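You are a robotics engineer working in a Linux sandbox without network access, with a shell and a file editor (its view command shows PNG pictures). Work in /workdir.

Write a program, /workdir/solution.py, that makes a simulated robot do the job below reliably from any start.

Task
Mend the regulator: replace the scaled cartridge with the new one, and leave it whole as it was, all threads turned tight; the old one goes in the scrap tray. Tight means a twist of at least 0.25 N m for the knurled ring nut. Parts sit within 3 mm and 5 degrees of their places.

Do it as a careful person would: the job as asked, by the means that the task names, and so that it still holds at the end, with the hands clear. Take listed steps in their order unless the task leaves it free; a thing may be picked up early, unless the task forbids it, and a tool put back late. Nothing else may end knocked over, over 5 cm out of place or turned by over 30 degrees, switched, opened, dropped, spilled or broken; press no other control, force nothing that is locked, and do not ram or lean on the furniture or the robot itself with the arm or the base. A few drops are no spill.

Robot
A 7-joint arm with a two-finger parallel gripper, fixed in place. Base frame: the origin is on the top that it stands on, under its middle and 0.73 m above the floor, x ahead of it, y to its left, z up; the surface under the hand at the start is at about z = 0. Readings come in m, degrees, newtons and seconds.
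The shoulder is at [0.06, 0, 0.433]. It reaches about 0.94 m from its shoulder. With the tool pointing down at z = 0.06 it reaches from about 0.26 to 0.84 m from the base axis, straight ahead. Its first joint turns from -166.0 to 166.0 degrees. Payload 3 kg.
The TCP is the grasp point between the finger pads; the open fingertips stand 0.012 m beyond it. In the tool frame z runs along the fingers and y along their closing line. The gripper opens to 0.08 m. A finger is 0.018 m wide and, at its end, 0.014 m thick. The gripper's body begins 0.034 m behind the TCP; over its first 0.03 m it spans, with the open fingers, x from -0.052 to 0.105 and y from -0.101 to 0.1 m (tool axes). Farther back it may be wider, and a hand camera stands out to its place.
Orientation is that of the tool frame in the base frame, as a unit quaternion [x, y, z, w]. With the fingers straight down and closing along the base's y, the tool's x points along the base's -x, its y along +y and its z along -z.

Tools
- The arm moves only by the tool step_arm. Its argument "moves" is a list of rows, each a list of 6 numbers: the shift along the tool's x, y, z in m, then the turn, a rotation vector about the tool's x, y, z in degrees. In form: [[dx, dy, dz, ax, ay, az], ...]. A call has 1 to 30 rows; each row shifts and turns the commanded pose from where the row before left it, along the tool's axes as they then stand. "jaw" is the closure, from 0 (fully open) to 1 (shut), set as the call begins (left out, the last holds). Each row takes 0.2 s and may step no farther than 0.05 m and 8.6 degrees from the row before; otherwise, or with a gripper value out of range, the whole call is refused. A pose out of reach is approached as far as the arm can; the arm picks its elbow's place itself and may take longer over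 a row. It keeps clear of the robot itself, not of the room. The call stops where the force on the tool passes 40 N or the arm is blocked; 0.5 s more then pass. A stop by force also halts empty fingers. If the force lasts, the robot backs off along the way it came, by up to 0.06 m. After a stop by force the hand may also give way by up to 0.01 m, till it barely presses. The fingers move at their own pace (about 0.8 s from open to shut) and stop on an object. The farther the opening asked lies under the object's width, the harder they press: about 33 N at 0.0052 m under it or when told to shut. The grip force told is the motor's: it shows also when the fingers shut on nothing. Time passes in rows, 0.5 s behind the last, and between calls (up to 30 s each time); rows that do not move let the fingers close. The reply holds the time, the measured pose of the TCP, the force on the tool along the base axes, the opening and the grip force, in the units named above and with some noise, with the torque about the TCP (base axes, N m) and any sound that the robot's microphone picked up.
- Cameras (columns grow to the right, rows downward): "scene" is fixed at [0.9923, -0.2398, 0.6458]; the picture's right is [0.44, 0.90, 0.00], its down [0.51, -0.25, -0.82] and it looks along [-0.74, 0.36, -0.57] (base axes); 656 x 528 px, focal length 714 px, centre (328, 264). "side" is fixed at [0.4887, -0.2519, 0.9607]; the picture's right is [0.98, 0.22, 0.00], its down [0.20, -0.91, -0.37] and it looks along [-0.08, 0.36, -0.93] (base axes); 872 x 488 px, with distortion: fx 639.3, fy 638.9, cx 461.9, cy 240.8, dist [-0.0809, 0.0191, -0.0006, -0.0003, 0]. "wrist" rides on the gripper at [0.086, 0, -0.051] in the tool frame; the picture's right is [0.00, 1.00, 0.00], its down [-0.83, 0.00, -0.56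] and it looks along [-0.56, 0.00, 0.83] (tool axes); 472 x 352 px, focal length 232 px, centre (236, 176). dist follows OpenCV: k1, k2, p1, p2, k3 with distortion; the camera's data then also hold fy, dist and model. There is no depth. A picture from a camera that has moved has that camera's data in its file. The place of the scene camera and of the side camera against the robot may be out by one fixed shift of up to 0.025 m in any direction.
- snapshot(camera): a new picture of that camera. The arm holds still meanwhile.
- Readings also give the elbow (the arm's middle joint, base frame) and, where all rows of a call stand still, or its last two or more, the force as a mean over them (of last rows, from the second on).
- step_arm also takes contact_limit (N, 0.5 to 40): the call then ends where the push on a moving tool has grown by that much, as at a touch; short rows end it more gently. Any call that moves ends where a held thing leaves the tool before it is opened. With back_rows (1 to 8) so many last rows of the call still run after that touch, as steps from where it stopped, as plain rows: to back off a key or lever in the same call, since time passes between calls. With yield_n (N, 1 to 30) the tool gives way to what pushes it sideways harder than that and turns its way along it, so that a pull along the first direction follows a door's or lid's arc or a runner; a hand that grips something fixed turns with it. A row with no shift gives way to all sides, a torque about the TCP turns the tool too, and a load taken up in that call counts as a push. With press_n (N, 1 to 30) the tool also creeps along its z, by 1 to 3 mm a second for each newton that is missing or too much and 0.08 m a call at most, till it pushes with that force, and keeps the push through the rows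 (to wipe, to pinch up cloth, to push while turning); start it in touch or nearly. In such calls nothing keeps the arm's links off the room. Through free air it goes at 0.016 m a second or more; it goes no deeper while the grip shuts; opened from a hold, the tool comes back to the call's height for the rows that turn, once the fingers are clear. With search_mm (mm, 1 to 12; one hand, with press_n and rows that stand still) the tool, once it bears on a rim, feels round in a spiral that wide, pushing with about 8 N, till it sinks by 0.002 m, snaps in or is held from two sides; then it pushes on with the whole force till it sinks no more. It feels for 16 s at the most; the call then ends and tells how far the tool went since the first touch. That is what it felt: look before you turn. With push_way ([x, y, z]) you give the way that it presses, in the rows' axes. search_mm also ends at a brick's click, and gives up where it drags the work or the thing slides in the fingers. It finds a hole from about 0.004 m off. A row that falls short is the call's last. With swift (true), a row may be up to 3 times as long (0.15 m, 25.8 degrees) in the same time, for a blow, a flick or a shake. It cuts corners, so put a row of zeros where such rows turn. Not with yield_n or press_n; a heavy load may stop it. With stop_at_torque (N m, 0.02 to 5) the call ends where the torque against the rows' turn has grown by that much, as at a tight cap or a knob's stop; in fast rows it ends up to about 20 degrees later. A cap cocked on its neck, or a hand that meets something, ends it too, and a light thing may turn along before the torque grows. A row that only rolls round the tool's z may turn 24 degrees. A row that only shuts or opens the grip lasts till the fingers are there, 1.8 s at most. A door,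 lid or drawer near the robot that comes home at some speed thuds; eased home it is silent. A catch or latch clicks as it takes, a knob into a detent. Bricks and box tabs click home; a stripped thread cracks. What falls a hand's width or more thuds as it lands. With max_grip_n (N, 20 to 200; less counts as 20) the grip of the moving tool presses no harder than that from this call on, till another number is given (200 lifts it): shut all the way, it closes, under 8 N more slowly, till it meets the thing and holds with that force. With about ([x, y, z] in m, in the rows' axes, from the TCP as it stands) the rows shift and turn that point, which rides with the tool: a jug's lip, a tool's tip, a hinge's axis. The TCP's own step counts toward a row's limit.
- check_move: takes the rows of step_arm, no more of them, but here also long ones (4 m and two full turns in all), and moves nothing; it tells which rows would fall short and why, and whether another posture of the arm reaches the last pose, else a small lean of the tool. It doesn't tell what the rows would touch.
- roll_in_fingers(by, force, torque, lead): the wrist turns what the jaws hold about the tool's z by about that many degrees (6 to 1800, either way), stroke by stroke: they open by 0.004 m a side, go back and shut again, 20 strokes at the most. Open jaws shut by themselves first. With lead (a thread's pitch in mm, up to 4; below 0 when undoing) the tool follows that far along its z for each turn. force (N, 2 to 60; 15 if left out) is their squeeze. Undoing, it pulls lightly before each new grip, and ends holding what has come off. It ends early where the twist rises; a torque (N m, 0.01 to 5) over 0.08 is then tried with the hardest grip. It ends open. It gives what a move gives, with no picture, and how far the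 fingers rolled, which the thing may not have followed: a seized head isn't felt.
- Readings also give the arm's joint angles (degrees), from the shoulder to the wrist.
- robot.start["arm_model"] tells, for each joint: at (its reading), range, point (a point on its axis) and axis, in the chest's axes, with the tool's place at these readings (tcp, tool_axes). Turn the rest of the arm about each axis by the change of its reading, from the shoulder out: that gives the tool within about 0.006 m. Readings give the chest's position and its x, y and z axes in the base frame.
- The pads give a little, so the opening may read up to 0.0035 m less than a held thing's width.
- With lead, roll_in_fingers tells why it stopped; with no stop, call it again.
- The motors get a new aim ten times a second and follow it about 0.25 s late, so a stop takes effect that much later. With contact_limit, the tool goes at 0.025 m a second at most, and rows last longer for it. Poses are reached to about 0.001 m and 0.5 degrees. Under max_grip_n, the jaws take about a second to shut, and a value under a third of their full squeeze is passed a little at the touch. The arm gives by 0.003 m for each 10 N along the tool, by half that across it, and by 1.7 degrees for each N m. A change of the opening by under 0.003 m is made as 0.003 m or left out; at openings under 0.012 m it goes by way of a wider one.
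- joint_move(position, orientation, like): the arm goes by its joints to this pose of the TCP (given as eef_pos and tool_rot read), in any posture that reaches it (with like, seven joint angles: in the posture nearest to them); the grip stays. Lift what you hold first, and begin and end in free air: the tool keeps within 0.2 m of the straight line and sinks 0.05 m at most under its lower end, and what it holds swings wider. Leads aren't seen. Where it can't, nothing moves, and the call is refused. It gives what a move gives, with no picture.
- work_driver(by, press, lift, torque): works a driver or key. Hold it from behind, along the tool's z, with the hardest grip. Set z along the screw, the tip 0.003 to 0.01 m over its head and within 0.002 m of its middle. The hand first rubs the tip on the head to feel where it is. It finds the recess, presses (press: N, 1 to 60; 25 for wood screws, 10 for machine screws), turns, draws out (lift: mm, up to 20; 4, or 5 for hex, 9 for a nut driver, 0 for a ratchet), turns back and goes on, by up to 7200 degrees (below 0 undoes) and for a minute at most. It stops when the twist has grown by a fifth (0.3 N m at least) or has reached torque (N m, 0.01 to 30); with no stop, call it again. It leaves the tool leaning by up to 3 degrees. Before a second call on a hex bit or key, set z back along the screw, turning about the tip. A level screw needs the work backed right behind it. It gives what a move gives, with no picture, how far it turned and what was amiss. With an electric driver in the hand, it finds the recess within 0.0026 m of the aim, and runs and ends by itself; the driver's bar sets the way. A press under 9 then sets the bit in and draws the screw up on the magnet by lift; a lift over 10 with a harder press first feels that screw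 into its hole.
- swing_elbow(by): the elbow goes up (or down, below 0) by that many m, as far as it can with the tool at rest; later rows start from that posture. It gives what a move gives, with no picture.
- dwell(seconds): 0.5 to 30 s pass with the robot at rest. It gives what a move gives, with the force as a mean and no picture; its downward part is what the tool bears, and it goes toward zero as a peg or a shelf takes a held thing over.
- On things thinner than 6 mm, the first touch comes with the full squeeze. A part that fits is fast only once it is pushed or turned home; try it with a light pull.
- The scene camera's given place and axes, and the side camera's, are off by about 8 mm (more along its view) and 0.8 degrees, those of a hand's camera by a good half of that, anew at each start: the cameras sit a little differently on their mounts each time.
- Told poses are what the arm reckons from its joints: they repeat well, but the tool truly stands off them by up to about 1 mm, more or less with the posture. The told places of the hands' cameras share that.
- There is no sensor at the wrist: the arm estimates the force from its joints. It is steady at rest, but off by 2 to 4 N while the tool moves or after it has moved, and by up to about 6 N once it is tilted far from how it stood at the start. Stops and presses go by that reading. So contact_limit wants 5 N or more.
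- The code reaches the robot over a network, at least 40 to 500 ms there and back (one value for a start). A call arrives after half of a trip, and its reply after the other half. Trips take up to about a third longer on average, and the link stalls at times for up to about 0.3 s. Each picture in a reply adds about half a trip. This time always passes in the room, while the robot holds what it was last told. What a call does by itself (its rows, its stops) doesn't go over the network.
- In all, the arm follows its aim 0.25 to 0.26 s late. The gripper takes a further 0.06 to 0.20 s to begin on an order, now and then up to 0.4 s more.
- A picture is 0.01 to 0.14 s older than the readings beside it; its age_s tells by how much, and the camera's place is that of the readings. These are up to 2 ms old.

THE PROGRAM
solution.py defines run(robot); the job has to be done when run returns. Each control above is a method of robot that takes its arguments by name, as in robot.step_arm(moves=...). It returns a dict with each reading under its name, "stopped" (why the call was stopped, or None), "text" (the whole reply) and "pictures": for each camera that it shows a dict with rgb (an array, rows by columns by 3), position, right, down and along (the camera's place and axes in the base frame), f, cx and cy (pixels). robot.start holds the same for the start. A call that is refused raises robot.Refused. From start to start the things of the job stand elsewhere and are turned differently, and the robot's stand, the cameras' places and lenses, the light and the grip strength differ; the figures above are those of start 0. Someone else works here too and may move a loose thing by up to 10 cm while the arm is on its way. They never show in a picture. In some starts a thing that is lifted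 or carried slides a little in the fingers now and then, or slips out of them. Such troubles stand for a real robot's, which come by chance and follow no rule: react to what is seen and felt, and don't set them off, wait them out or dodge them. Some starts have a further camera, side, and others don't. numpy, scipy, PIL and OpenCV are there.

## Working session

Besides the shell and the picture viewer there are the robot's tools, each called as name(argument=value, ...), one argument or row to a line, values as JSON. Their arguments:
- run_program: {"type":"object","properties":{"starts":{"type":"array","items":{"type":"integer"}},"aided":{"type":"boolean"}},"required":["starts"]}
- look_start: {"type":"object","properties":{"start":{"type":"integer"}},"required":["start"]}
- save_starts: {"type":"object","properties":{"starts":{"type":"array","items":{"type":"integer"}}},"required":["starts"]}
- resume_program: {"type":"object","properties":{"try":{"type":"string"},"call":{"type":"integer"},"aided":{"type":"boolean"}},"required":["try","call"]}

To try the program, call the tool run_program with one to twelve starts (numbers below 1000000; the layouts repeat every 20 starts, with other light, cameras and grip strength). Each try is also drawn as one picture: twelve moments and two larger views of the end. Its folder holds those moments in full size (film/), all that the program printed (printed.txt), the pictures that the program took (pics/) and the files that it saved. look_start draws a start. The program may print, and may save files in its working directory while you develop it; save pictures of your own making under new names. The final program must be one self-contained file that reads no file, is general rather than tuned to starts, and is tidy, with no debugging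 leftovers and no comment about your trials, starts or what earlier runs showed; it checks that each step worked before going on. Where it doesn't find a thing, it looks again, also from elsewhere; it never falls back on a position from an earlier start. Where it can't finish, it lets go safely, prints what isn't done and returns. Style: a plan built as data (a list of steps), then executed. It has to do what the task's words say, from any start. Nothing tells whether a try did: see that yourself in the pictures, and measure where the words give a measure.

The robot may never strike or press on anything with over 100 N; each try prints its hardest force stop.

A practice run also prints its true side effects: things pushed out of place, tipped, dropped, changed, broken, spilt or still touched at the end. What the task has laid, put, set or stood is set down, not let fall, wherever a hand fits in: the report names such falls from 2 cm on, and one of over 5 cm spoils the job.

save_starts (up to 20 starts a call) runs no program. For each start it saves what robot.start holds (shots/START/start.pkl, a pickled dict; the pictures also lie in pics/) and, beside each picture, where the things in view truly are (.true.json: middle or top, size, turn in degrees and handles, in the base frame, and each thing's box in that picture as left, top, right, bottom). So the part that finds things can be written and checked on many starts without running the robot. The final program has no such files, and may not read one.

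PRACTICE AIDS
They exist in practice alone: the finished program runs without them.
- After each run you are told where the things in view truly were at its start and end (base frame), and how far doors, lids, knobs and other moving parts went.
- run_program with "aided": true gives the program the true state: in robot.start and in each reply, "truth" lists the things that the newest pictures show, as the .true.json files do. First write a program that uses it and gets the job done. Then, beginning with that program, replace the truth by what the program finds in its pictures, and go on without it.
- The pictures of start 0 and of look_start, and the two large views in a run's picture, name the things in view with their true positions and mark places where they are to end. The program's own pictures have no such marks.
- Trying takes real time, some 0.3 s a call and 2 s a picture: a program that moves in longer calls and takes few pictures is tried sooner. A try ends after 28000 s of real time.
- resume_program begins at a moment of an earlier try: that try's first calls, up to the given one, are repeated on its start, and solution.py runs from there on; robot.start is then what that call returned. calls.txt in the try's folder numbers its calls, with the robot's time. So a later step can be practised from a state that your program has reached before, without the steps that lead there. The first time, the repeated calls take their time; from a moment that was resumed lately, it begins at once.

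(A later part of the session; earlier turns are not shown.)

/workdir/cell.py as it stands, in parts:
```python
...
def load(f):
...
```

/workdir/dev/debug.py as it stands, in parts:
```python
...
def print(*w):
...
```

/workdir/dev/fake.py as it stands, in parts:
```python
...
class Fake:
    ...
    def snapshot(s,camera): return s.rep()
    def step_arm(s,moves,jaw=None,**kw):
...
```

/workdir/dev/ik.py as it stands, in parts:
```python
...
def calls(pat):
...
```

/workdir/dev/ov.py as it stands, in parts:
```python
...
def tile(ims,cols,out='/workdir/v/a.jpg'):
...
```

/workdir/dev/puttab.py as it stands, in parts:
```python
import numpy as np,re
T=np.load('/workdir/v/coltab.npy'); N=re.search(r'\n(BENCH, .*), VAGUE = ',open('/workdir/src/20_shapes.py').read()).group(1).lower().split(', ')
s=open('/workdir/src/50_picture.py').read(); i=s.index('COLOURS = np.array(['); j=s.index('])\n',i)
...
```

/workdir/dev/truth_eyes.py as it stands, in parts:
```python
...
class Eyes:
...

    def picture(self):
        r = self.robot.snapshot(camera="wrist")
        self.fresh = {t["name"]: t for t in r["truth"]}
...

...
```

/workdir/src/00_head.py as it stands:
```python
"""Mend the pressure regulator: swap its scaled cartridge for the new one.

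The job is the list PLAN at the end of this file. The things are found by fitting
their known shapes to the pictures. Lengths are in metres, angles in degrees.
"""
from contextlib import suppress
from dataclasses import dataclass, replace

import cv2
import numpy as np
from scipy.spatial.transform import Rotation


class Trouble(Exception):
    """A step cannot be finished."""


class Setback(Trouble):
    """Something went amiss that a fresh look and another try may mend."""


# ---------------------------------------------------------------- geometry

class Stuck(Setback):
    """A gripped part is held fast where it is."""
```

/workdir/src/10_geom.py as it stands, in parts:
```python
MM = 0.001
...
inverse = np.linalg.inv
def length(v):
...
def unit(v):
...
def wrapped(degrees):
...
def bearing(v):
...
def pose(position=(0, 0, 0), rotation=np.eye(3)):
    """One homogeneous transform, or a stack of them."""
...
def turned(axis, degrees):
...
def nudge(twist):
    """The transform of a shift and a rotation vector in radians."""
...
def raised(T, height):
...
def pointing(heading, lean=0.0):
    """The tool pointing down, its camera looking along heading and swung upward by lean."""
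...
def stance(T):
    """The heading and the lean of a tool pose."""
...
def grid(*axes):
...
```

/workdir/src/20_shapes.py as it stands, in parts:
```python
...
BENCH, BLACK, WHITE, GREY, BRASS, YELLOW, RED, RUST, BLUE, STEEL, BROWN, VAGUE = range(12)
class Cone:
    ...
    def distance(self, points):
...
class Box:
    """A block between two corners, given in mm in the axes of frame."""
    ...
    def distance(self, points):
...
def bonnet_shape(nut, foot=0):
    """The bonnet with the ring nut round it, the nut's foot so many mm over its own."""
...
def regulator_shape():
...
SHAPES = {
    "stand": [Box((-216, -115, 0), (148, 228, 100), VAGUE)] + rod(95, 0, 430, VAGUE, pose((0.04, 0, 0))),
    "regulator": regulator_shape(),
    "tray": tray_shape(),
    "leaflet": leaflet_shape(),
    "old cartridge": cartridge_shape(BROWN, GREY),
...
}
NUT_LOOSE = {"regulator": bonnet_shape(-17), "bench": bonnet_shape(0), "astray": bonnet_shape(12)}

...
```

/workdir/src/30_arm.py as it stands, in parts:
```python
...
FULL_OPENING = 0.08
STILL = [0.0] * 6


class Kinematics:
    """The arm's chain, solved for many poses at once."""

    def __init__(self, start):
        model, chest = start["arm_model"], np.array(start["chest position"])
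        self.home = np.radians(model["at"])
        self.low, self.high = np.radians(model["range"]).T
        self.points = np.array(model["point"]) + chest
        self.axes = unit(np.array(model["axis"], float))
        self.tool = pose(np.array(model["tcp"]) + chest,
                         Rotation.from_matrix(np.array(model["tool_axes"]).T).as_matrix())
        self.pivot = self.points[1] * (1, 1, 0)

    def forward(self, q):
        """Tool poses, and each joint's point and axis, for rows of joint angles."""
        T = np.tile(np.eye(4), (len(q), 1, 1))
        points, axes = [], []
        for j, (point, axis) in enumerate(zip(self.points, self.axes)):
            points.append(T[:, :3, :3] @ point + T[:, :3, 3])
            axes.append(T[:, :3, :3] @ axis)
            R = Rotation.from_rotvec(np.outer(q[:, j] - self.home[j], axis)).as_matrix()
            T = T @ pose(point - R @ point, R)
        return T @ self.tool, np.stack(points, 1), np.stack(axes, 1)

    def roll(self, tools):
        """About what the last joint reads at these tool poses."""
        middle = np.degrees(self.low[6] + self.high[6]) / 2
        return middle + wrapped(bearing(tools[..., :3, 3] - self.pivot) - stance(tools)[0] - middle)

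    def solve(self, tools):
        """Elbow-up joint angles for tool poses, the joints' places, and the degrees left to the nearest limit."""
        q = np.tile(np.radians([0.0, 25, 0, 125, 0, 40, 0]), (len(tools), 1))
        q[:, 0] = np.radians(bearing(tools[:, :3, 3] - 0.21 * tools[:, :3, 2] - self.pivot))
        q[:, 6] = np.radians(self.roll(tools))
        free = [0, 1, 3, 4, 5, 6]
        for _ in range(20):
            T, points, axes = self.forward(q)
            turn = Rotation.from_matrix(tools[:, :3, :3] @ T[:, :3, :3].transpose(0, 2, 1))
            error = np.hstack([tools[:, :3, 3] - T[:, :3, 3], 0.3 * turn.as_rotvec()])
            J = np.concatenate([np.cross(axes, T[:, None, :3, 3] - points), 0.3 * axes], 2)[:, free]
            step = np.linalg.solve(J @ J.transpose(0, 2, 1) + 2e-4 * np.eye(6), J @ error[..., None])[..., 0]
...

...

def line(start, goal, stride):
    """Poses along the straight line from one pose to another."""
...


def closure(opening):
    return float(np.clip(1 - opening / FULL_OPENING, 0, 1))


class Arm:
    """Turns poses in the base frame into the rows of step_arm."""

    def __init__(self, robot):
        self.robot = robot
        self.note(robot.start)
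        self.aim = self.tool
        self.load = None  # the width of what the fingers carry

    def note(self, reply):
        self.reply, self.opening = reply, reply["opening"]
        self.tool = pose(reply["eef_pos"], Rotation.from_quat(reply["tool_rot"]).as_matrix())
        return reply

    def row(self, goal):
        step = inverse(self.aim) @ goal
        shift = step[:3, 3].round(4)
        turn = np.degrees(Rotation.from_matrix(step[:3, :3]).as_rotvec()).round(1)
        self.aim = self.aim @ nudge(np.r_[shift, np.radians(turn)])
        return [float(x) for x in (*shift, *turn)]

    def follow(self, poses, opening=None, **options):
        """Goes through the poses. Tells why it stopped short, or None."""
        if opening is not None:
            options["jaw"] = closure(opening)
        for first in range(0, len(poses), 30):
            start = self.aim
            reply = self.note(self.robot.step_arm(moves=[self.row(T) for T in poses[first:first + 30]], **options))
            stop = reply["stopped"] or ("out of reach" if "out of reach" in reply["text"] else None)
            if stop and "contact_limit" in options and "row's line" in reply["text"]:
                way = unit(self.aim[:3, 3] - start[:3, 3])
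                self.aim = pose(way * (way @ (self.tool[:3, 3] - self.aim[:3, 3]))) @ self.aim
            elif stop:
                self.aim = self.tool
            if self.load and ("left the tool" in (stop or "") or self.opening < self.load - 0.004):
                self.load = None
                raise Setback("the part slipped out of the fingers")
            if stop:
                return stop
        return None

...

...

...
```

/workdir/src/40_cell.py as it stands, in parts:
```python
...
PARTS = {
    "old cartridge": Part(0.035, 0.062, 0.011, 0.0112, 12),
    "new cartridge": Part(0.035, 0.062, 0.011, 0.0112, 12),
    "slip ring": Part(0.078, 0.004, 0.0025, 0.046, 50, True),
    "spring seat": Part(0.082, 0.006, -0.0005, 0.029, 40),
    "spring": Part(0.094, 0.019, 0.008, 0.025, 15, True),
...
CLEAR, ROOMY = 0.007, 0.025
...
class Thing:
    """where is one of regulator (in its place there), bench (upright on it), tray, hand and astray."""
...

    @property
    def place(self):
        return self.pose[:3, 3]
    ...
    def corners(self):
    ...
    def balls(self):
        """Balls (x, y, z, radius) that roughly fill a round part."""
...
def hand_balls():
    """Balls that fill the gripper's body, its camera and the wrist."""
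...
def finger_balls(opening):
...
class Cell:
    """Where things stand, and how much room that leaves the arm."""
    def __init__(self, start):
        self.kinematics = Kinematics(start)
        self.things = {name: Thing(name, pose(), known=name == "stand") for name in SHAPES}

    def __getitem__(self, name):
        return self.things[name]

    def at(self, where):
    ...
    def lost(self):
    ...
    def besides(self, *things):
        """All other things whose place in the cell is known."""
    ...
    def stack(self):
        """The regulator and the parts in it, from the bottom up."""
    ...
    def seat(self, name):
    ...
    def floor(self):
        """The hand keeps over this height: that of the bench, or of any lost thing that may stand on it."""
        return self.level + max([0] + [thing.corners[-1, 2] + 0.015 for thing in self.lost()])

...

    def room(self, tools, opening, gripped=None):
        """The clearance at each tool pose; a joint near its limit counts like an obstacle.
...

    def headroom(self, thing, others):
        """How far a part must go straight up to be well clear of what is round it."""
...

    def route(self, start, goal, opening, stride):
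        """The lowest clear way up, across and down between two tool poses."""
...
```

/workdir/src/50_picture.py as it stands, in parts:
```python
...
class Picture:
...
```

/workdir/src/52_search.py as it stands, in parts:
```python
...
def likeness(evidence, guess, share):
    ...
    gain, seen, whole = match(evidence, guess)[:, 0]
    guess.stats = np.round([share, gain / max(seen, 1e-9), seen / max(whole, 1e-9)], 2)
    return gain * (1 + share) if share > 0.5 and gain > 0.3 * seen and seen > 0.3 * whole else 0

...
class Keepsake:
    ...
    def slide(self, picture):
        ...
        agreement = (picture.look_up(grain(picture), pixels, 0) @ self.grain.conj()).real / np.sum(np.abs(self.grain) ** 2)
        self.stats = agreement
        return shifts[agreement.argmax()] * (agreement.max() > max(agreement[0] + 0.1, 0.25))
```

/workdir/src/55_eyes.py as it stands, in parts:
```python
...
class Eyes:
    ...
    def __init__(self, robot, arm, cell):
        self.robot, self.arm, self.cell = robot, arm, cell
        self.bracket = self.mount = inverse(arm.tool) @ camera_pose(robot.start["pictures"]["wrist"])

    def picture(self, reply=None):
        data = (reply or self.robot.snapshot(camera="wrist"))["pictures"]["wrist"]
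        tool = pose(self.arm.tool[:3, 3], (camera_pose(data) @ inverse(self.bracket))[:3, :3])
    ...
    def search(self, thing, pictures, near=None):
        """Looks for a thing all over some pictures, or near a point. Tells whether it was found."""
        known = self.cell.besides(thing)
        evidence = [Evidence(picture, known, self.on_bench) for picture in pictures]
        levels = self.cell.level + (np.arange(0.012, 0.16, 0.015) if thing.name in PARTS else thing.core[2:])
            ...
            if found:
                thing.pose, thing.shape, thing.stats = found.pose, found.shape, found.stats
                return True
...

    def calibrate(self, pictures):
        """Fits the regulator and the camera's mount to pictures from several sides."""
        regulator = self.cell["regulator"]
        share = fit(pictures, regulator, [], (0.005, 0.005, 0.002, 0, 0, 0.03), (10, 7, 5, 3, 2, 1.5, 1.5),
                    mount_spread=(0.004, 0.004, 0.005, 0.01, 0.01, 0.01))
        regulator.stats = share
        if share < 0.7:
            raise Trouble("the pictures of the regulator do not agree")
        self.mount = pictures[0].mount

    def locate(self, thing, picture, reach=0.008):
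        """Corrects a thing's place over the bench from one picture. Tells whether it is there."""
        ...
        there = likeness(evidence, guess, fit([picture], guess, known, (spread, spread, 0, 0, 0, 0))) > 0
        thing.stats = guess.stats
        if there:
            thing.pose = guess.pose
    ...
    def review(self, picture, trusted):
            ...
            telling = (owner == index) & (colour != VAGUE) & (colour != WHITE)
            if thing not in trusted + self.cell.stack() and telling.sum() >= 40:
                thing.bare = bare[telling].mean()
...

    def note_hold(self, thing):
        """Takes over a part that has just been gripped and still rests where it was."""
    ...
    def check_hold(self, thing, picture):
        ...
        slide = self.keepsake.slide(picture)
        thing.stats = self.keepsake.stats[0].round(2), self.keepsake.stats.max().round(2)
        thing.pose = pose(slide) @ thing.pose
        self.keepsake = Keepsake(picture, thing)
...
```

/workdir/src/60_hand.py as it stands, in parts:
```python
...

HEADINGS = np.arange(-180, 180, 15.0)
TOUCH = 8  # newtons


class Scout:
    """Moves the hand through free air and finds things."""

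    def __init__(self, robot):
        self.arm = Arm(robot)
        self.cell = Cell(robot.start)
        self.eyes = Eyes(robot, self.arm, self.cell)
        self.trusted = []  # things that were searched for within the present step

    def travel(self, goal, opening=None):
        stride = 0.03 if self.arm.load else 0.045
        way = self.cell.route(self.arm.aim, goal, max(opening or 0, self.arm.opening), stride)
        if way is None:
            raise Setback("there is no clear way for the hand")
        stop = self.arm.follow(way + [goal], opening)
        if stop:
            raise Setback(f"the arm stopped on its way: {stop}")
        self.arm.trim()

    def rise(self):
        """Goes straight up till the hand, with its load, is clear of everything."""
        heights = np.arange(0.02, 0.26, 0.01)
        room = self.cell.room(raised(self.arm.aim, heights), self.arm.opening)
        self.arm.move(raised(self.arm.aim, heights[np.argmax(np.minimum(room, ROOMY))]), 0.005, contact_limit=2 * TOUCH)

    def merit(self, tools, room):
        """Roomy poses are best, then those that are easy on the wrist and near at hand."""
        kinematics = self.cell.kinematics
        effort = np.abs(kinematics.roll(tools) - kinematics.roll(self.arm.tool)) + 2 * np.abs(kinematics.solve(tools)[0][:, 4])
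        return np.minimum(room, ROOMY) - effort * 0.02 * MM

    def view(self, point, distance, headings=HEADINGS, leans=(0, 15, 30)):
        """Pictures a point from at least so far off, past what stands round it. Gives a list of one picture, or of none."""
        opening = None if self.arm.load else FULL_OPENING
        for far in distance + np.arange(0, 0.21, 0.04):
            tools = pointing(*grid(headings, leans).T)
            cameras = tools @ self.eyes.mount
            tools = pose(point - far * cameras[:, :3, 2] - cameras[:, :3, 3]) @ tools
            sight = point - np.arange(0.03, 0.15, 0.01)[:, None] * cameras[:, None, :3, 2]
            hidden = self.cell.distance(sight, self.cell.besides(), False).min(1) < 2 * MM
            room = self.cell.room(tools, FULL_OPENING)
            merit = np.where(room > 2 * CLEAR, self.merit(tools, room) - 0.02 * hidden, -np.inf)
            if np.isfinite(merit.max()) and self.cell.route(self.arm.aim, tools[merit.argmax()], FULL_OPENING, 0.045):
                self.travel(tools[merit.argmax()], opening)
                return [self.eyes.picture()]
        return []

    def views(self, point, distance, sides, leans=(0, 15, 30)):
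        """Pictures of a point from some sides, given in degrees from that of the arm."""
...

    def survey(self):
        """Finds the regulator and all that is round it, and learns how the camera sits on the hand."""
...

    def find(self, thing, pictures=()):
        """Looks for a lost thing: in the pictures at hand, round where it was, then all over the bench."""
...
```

View /workdir/v/a.jpg

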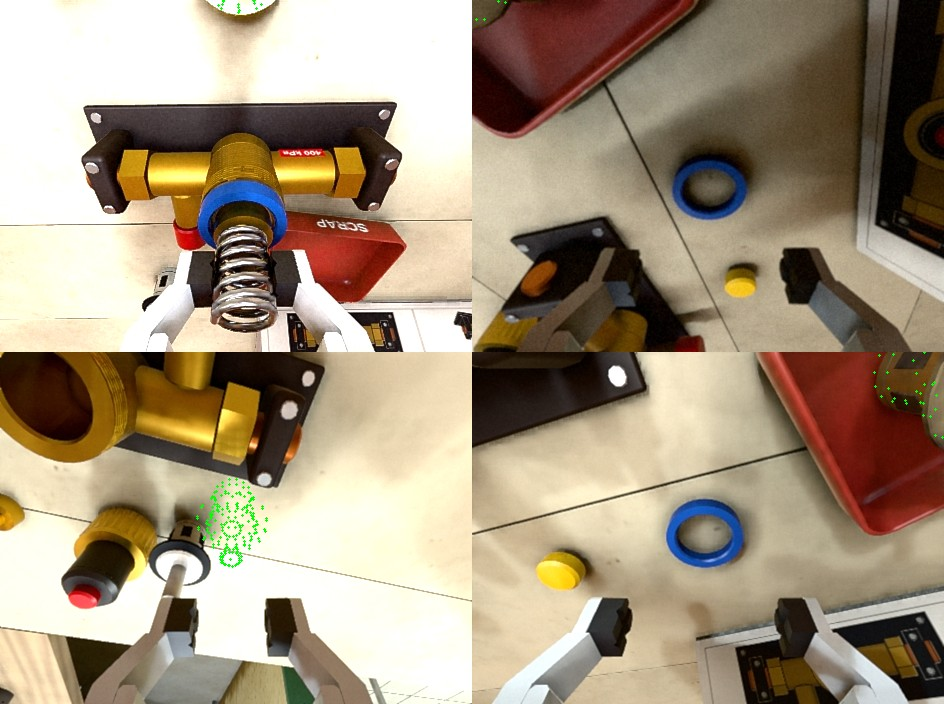

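```bash
cd /workdir && python3 - <<'E'
import re
def sub(f,a,b,n=1):
    s=open(f).read(); assert s.count(a)>=1,(f,a); assert n!=1 or s.count(a)==1,(f,a,s.count(a)); open(f,'w').write(s.replace(a,b))
def between(f,a,b,new):
    s=open(f).read(); i=s.index(a); j=s.index(b,i) if b else len(s); open(f,'w').write(s[:i]+new+s[j:])

open('src/00_head.py','w').write('''"""Mend the pressure regulator: swap its scaled cartridge for the new one.

The job is the list PLAN at the end of this file. The things are found by fitting their known
shapes to the wrist camera's pictures. Lengths are in metres and angles in degrees, unless said otherwise.
"""
from contextlib import suppress
from dataclasses import dataclass, replace

import cv2
import numpy as np
from scipy.spatial.transform import Rotation


class Trouble(Exception):
    """A step cannot be finished."""


class Setback(Trouble):
    """Something went amiss that a fresh look and another try may mend."""


class Stuck(Setback):
    """A gripped part is held fast where it is."""


class Misfit(Trouble):
    """The regulator has not gone together as it should."""


# ---------------------------------------------------------------- geometry

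''')

f='src/20_shapes.py'
sub(f,'''    "regulator": regulator_shape(),
''','''    "walls": [Box((-850, 490, 0), (690, 590, 1000), VAGUE), Box((590, -400, 0), (690, 490, 1000), VAGUE),
              Box((-850, -400, 0), (-750, 490, 1000), VAGUE)],
    "regulator": regulator_shape(),
''')

f='src/30_arm.py'
between(f,'class Kinematics:','def line(','''class Kinematics:
    """The arm's chain, solved for many poses at once."""

    def __init__(self, start):
        model, chest = start["arm_model"], np.array(start["chest position"])
        self.home = np.array(model["at"])
        self.low, self.high = np.array(model["range"]).T
        self.points = np.array(model["point"]) + chest
        self.axes = unit(np.array(model["axis"], float))
        self.tool = pose(np.array(model["tcp"]) + chest,
                         Rotation.from_matrix(np.array(model["tool_axes"]).T).as_matrix())
        self.pivot = self.points[1] * (1, 1, 0)

    def forward(self, joints):
        """Tool poses, and each joint's point and axis, for rows of joint angles."""
        T = np.tile(np.eye(4), (len(joints), 1, 1))
        points, axes = [], []
        for point, axis, angles in zip(self.points, self.axes, np.radians(joints - self.home).T):
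            points.append(T[:, :3, :3] @ point + T[:, :3, 3])
            axes.append(T[:, :3, :3] @ axis)
            R = Rotation.from_rotvec(np.outer(angles, axis)).as_matrix()
            T = T @ pose(point - R @ point, R)
        return T @ self.tool, np.stack(points, 1), np.stack(axes, 1)

    def solve(self, tools):
        """Joint angles for tool poses with the elbow straight up, and the degrees left to the nearest limit."""
        joints, free = np.tile([0.0, 25, 0, 125, 0, 40, 0], (len(tools), 1)), [0, 1, 3, 4, 5, 6]
        middle = (self.low[6] + self.high[6]) / 2
        joints[:, 0] = bearing(tools[:, :3, 3] - 0.21 * tools[:, :3, 2] - self.pivot)
        joints[:, 6] = middle + wrapped(bearing(tools[:, :3, 3] - self.pivot) - stance(tools)[0] - middle)
        for _ in range(20):
            T, points, axes = self.forward(joints)
            turn = Rotation.from_matrix(tools[:, :3, :3] @ T[:, :3, :3].transpose(0, 2, 1))
            error = np.hstack([tools[:, :3, 3] - T[:, :3, 3], 0.3 * turn.as_rotvec()])
            J = np.concatenate([np.cross(axes, T[:, None, :3, 3] - points), 0.3 * axes], 2)[:, free]
            step = np.linalg.solve(J @ J.transpose(0, 2, 1) + 2e-4 * np.eye(6), J @ error[..., None])[..., 0]
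            joints[:, free] += np.degrees(step * 0.3 / np.maximum(np.abs(step).max(1, keepdims=True), 0.3))
        # A straight elbow is singular; so is a straight wrist, unless it bends in the arm's plane.
        margin = np.min([np.minimum(joints - self.low, self.high - joints).min(1), joints[:, 3] - 35,
                         20 + np.maximum(joints[:, 5], 0) - np.abs(joints[:, 4]) / 2], 0)
        return joints, np.where(np.abs(error).max(1) < 0.002, margin, -90.0)


''')
between(f,'class Arm:',None,'''class Arm:
    """Turns poses in the base frame into the robot's calls."""

    def __init__(self, robot):
        self.robot = robot
        self.load = None  # the width of what the fingers carry
        self.note(robot.start)
        self.aim = self.tool

    def note(self, reply):
        """Takes over the readings of a reply. Tells why its call stopped short, or None."""
        self.reply, self.opening, self.joints = reply, reply["opening"], np.array(reply["joint angles"])
        self.tool = pose(reply["eef_pos"], Rotation.from_quat(reply["tool_rot"]).as_matrix())
        stop = reply.get("stopped") or ("out of reach" if "out of reach" in reply.get("text", "") else None)
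        if stop and "row's line" not in stop:
            self.aim = self.tool
        if self.load and ("left the tool" in (stop or "") or self.opening < self.load - 0.004):
            self.load = None
            raise Setback("the part slipped out of the fingers")
        return stop

    def row(self, goal):
        step = inverse(self.aim) @ goal
        shift = step[:3, 3].round(4)
        turn = np.degrees(Rotation.from_matrix(step[:3, :3]).as_rotvec()).round(1)
        self.aim = self.aim @ nudge(np.r_[shift, np.radians(turn)])
        return [float(x) for x in (*shift, *turn)]

    def follow(self, poses, **options):
        """Goes through the poses. Tells why it stopped short, or None."""
        for first in range(0, len(poses), 30):
            start = self.aim
            stop = self.note(self.robot.step_arm(moves=[self.row(T) for T in poses[first:first + 30]], **options))
            if stop:
                way = unit(self.aim[:3, 3] - start[:3, 3])
                self.aim = pose(way * (way @ (self.tool[:3, 3] - self.aim[:3, 3]))) @ self.aim
                return stop
        return None

    def move(self, goal, stride=0.03, **options):
        return self.follow(line(self.aim, goal, stride), **options)

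    def cross(self, goal, joints):
        """Turns the joints evenly to the angles that put the tool at a pose. Tells why it stopped short, or None."""
        try:
            reply = self.robot.joint_move(position=goal[:3, 3].tolist(), like=joints.tolist(),
                                          orientation=Rotation.from_matrix(goal[:3, :3]).as_quat().tolist())
        except self.robot.Refused as refusal:
            return str(refusal)
        self.aim = goal
        return self.note(reply)

    def feel(self, goal, force=TOUCH, slack=0.002):
        """Creeps toward a pose and tells whether the hand met something.

        The force is only estimated, so a stop farther than slack from the goal has to come twice at one place."""
        for _ in range(5):
            before = self.tool[:3, 3]
            if not self.move(goal, 0.005, contact_limit=force):
                return False
            if length(goal[:3, 3] - self.tool[:3, 3]) < slack or length(self.tool[:3, 3] - before) < 0.0015:
                break
        return True

    def set_jaws(self, opening, **options):
        self.load = None
        self.note(self.robot.step_arm(moves=[STILL], jaw=float(np.clip(1 - opening / FULL_OPENING, 0, 1)), **options))
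        return self.opening


''')
between(f,'def closure(','class Arm:','')
sub(f,'STILL = [0.0] * 6\n','STILL = [0.0] * 6\nTOUCH = 8  # newtons\n')

f='src/40_cell.py'
between(f,'    def room(','    def headroom(','''    def room(self, tools, opening, gripped=None, joints=None):
        """The clearance at each tool pose; a joint near its limit counts like an obstacle.

        Where things are gripped, the fingers may come close to what is firm: the bench, the tray and the regulator."""
        joints, margin = self.kinematics.solve(tools) if joints is None else (joints, np.full(len(tools), np.inf))
        points = self.kinematics.forward(joints)[1]
        forearm = np.linspace(points[:, 5], points[:, 3], 6, axis=1)
        things, fingers = self.besides(*gripped or ()), finger_balls(opening)
        gaps = [margin * 1.4 * MM, self.distance(forearm, things).min(1) - 0.075, self.gap(tools, hand_balls(), things)]
        if gripped is None:
            gaps.append(self.gap(tools, np.vstack([fingers] + [thing.balls() for thing in self.at("hand")]), things))
        else:
            firm = [thing for thing in things if thing in self.stack() or thing.name == "tray"]
            gaps.append(self.gap(tools, fingers, [thing for thing in things if thing not in firm], False) + 3 * MM)
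            gaps.append(np.where(self.gap(raised(tools, 2 * MM), fingers, firm) > MM, np.inf, 0))
        return np.min(gaps, 0)

''')
between(f,'    def route(',None,'''    def route(self, start, joints, goal, opening):
        """The lowest clear way from one tool pose to another: straight up, across by the joints, straight down.

        Gives the poses at both ends of the way across and the joint angles at its end, or None."""
        enough = min(0.02, self.room(np.array([start, goal]), opening).min() - 2 * MM)
        drift = joints - self.kinematics.solve(start[None])[0][0]
        best, best_room = None, min(enough, 2 * MM)
        for height in np.arange(min(start[2, 3], goal[2, 3]), 0.5, 0.02):
            up, down = (raised(T, max(height - T[2, 3], 0)) for T in (start, goal))
            first, last = self.kinematics.solve(np.array([up, down]))[0]
            across = np.linspace(first + drift, last, 50)
            tools = self.kinematics.forward(across)[0]
            tools = pose(np.linspace(up[:3, 3] - tools[0, :3, 3], np.zeros(3), len(tools))) @ tools
            room = min(self.room(tools, opening, joints=across).min(),
                       self.room(np.array(line(start, up, 0.015) + line(goal, down, 0.015)), opening).min())
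            if room >= enough:
                return up, down, last
            if room >= best_room:
                best, best_room = (up, down, last), room
        return best


''')
sub(f,'''        self.things = {name: Thing(name, pose(), known=name == "stand") for name in SHAPES}
''','''        self.things = {name: Thing(name, pose(), known=name == "stand") for name in SHAPES}
        for name in PARTS:
            if name != "new cartridge":
                self[name].where = "regulator"
''')
sub(f,'''    @property
    def level(self):''','''    def anchor(self):
        """Places the walls and the parts of the whole regulator by where the regulator has been found."""
        self["regulator"].known, self["walls"].known, self["walls"].pose = True, True, self["regulator"].pose
        for thing in self.at("regulator"):
            thing.pose, thing.known = self.seat(thing.name), True

    @property
    def level(self):''')
sub(f,'''        return self.level + max([0] + [thing.corners[-1, 2] + 0.015 for thing in self.lost()])''',
'''        return self.level + max([0] + [thing.corners[-1, 2] + 0.015 for thing in self.lost() if thing.name != "walls"])''')

f='src/55_eyes.py'
sub(f,'''    def picture(self, reply=None):
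        data = (reply or self.robot.snapshot(camera="wrist"))["pictures"]["wrist"]''','''    def picture(self):
        data = self.robot.snapshot(camera="wrist")["pictures"]["wrist"]''')
sub(f,'thing.pose, thing.shape, thing.stats = found.pose, found.shape, found.stats','thing.pose, thing.shape = found.pose, found.shape')
between(f,'    def calibrate(','    def locate(','''    def calibrate(self, pictures):
        """Fits the whole regulator and the camera's mount to pictures from several sides."""
        whole = replace(self.cell["regulator"], shape=WHOLE)
        if fit(pictures, whole, [], (0.005, 0.005, 0.002, 0, 0, 0.03), (10, 7, 5, 3, 2, 1.5, 1.5),
               mount_spread=(0.004, 0.004, 0.005, 0.01, 0.01, 0.01)) < 0.7:
            raise Setback("the pictures of the regulator do not agree")
        self.cell["regulator"].pose, self.mount = whole.pose, pictures[0].mount
        self.cell.anchor()

''')
sub(f,'        thing.stats = guess.stats\n','')
between(f,'            if thing not in trusted + self.cell.stack()','    def note_hold','''            in_view = telling.sum() >= 40 and picture.contains(picture.project([thing.middle]), 10)[0]
            if in_view and thing not in trusted + self.cell.stack() and bare[telling].mean() > 0.6:
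                thing.known = False

''')
sub(f,'        thing.stats = self.keepsake.stats[0].round(2), self.keepsake.stats.max().round(2)\n','')
sub(f,'''        self.bracket = self.mount = inverse(arm.tool) @ camera_pose(robot.start["pictures"]["wrist"])
''','''        self.bracket = self.mount = inverse(arm.tool) @ camera_pose(robot.start["pictures"]["wrist"])
        self.keepsake = None
''')
f='src/52_search.py'
sub(f,'    guess.stats = np.round([share, gain / max(seen, 1e-9), seen / max(whole, 1e-9)], 2)\n','')
sub(f,'        self.stats = agreement\n','')
f='src/20_shapes.py'
sub(f,'NUT_LOOSE = {','WHOLE = SHAPES["regulator"] + bonnet_shape(-23, 87)\nNUT_LOOSE = {')

f='src/60_hand.py'
between(f,'HEADINGS =','    def view(','''HEADINGS = np.arange(-180, 180, 15.0)


class Scout:
    """Moves the hand through free air and finds things."""

    def __init__(self, robot):
        self.arm = Arm(robot)
        self.cell = Cell(robot.start)
        self.eyes = Eyes(robot, self.arm, self.cell)
        self.trusted = []  # things that have been searched for within the present step
        self.shunned = []  # tool poses that have led to a setback within the present step

    def route(self, goal, opening):
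        return self.cell.route(self.arm.aim, self.arm.joints, goal, max(opening, self.arm.opening))

    def travel(self, goal, opening=0.0):
        """Takes the hand to a pose, and then sets the fingers to an opening if one is given."""
        way, stop = self.route(goal, opening), "there is no clear way"
        if way:
            up, down, joints = way
            stop = (up[2, 3] > self.arm.aim[2, 3] + MM and self.arm.move(up) or self.arm.cross(down, joints)
                    or down[2, 3] > goal[2, 3] + MM and self.arm.move(goal))
        if stop:
            self.shunned.append(goal)
            raise Setback(f"the hand did not get through: {stop}")
        if opening and abs(opening - self.arm.opening) > 0.003:
            self.arm.set_jaws(opening)

    def rise(self):
        """Goes straight up till the hand, with its load, is clear of everything."""
        heights = np.arange(0.02, 0.26, 0.01)
        room = self.cell.room(raised(self.arm.aim, heights), self.arm.opening)
        self.arm.feel(raised(self.arm.aim, heights[np.argmax(np.minimum(room, ROOMY))]), 2 * TOUCH)

    def untried(self, tools):
        """Which tool poses are unlike all those that are shunned."""
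        unlike = np.ones(len(tools), bool)
        for tried in self.shunned:
            apart = np.abs(tools - tried)
            unlike &= (length(apart[:, :3, 3]) > 0.07) | (apart[:, :3, :3].max((1, 2)) > 0.1)
        return unlike

    def merit(self, tools, room):
        """Roomy poses are best, then those that are easy on the wrist and near at hand."""
        joints = self.cell.kinematics.solve(tools)[0]
        effort = np.abs(joints[:, 6] - self.arm.joints[6]) + 2 * np.abs(joints[:, 4])
        return np.minimum(room, ROOMY) - effort * 0.02 * MM

''')
between(f,'    def view(','    def views(','''    def view(self, point, distance, headings=HEADINGS, leans=(0, 15, 30)):
        """A list of one picture of a point, from at least so far off and past what stands round it; or of none."""
        opening = 0.0 if self.arm.load else FULL_OPENING
        for far in distance + np.arange(0, 0.21, 0.04):
            tools = pointing(*grid(headings, leans).T)
            cameras = tools @ self.eyes.mount
            tools = pose(point - far * cameras[:, :3, 2] - cameras[:, :3, 3]) @ tools
            sight = point - np.arange(0.03, 0.15, 0.01)[:, None] * cameras[:, None, :3, 2]
            hidden = self.cell.distance(sight, self.cell.besides(), False).min(1) < 2 * MM
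            room = self.cell.room(tools, FULL_OPENING) * self.untried(tools)
            merit = np.where(room > 2 * CLEAR, self.merit(tools, room) - 0.02 * hidden, -np.inf)
            if np.isfinite(merit.max()) and self.route(tools[merit.argmax()], opening):
                self.travel(tools[merit.argmax()], opening)
                return [self.eyes.picture()]
        return []

''')
between(f,'    def survey(','    def find(','''    def find_regulator(self):
        """Looks down from well above, turning the camera this way and that, till the regulator shows."""
        lookout = turned("z", bearing(self.arm.tool[:3, 3])) @ pose((0.4, 0, 0.45))
        whole, pictures = replace(self.cell["regulator"], shape=WHOLE), [self.eyes.picture()]
        for heading in (0, 50, -50, 100, -100, 180):
            self.travel(lookout @ pointing(heading, 15 * (abs(heading) < 90)), FULL_OPENING)
            pictures.append(self.eyes.picture())
            if self.eyes.search(whole, pictures[-2:]):
                self.cell["regulator"].pose = whole.pose
                self.cell.anchor()
                return True
        raise Trouble("the regulator is nowhere to be seen")

    def survey(self):
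        """Learns how the camera sits on the hand, and finds all that stands round the regulator."""
        middle, leaflet = raised(self.cell["regulator"].pose, 0.05)[:3, 3], self.cell["leaflet"]
        pictures = self.views(middle, 0.42, (0,))
        self.find(leaflet, pictures)
        pictures += self.views(middle, 0.22, (90, 180, -90), (0, 15)) + self.views(middle, 0.24, (-45, 45), (45, 60))
        self.eyes.calibrate(pictures)
        self.eyes.search(leaflet, pictures, leaflet.middle)
        for thing in self.cell.lost():
            self.find(thing, pictures)
        return True

''')
sub('src/55_eyes.py','known = self.cell.besides(thing)\n        evidence = [Evidence(picture, known, self.on_bench) for picture in pictures]','known = self.cell.besides(thing)\n        evidence = [Evidence(picture, known, self.on_bench) for picture in pictures]')
E
grep -n "trim\|closure\|\.roll(\|opening=\|solve(" src/*.py | cut -c1-160; python3 - <<'E'
import pickle
L=pickle.load(open('/workdir/runs/024_start9/log.pkl','rb'))
print({e['stopped'][e['stopped'].index(':'):] for e in L if e.get('stopped')})
print([l for l in L[185]['text'].split('\n') if 'row' in l])
print(list(pickle.load(open('/workdir/shots/0/start.pkl','rb')).keys()))
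E
```

```text
src/30_arm.py:32:    def solve(self, tools):
src/30_arm.py:43:            step = np.linalg.solve(J @ J.transpose(0, 2, 1) + 2e-4 * np.eye(6), J @ error[..., None])[..., 0]
src/40_cell.py:156:        joints, margin = self.kinematics.solve(tools) if joints is None else (joints, np.full(len(tools), np.inf))
src/40_cell.py:181:        drift = joints - self.kinematics.solve(start[None])[0][0]
src/40_cell.py:185:            first, last = self.kinematics.solve(np.array([up, down]))[0]
src/50_picture.py:190:def robust_solve(J, offsets, spread, drift, scale):
src/50_picture.py:196:        change = np.linalg.solve(A.T @ (A * weight[:, None]) + np.eye(len(spread)), A.T @ (weight * offsets) + prior)
src/50_picture.py:216:        change = robust_solve(J[found], offsets[found], spread, drift, 0.3 + 0.2 * reach)
src/60_hand.py:19:    def travel(self, goal, opening=0.0):
src/60_hand.py:48:        joints = self.cell.kinematics.solve(tools)[0]
src/62_carry.py:177:        self.arm.trim()
src/64_job.py:115:        q = self.cell.kinematics.solve(grips)[0]
src/64_job.py:116:        room[np.abs(q - np.roll(q, 1, 0)).max(1) > 15] = 0
src/64_job.py:131:        self.arm.move(self.arm.aim @ pose((0, 0, -0.05)), 0.02, opening=FULL_OPENING)
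{': the torque grew by the amount asked; the commanded pose is now the measured one', ": the force on the tool changed by as much as was asked; the commanded pose now lies on the row's line, as far along as the tool got", ': it sank and bears again, or is held from two sides; the commanded pose is now the measured one'}
["stopped in row 9: the force on the tool changed by as much as was asked; the commanded pose now lies on the row's line, as far along as the tool got"]
['stopped', 'text', 'time_s', 'eef_pos', 'tool_rot', 'force', 'moment', 'opening', 'grasp_force', 'joint angles', 'elbow', 'chest position', 'chest axes', 'pictures', 'arm_model']
```

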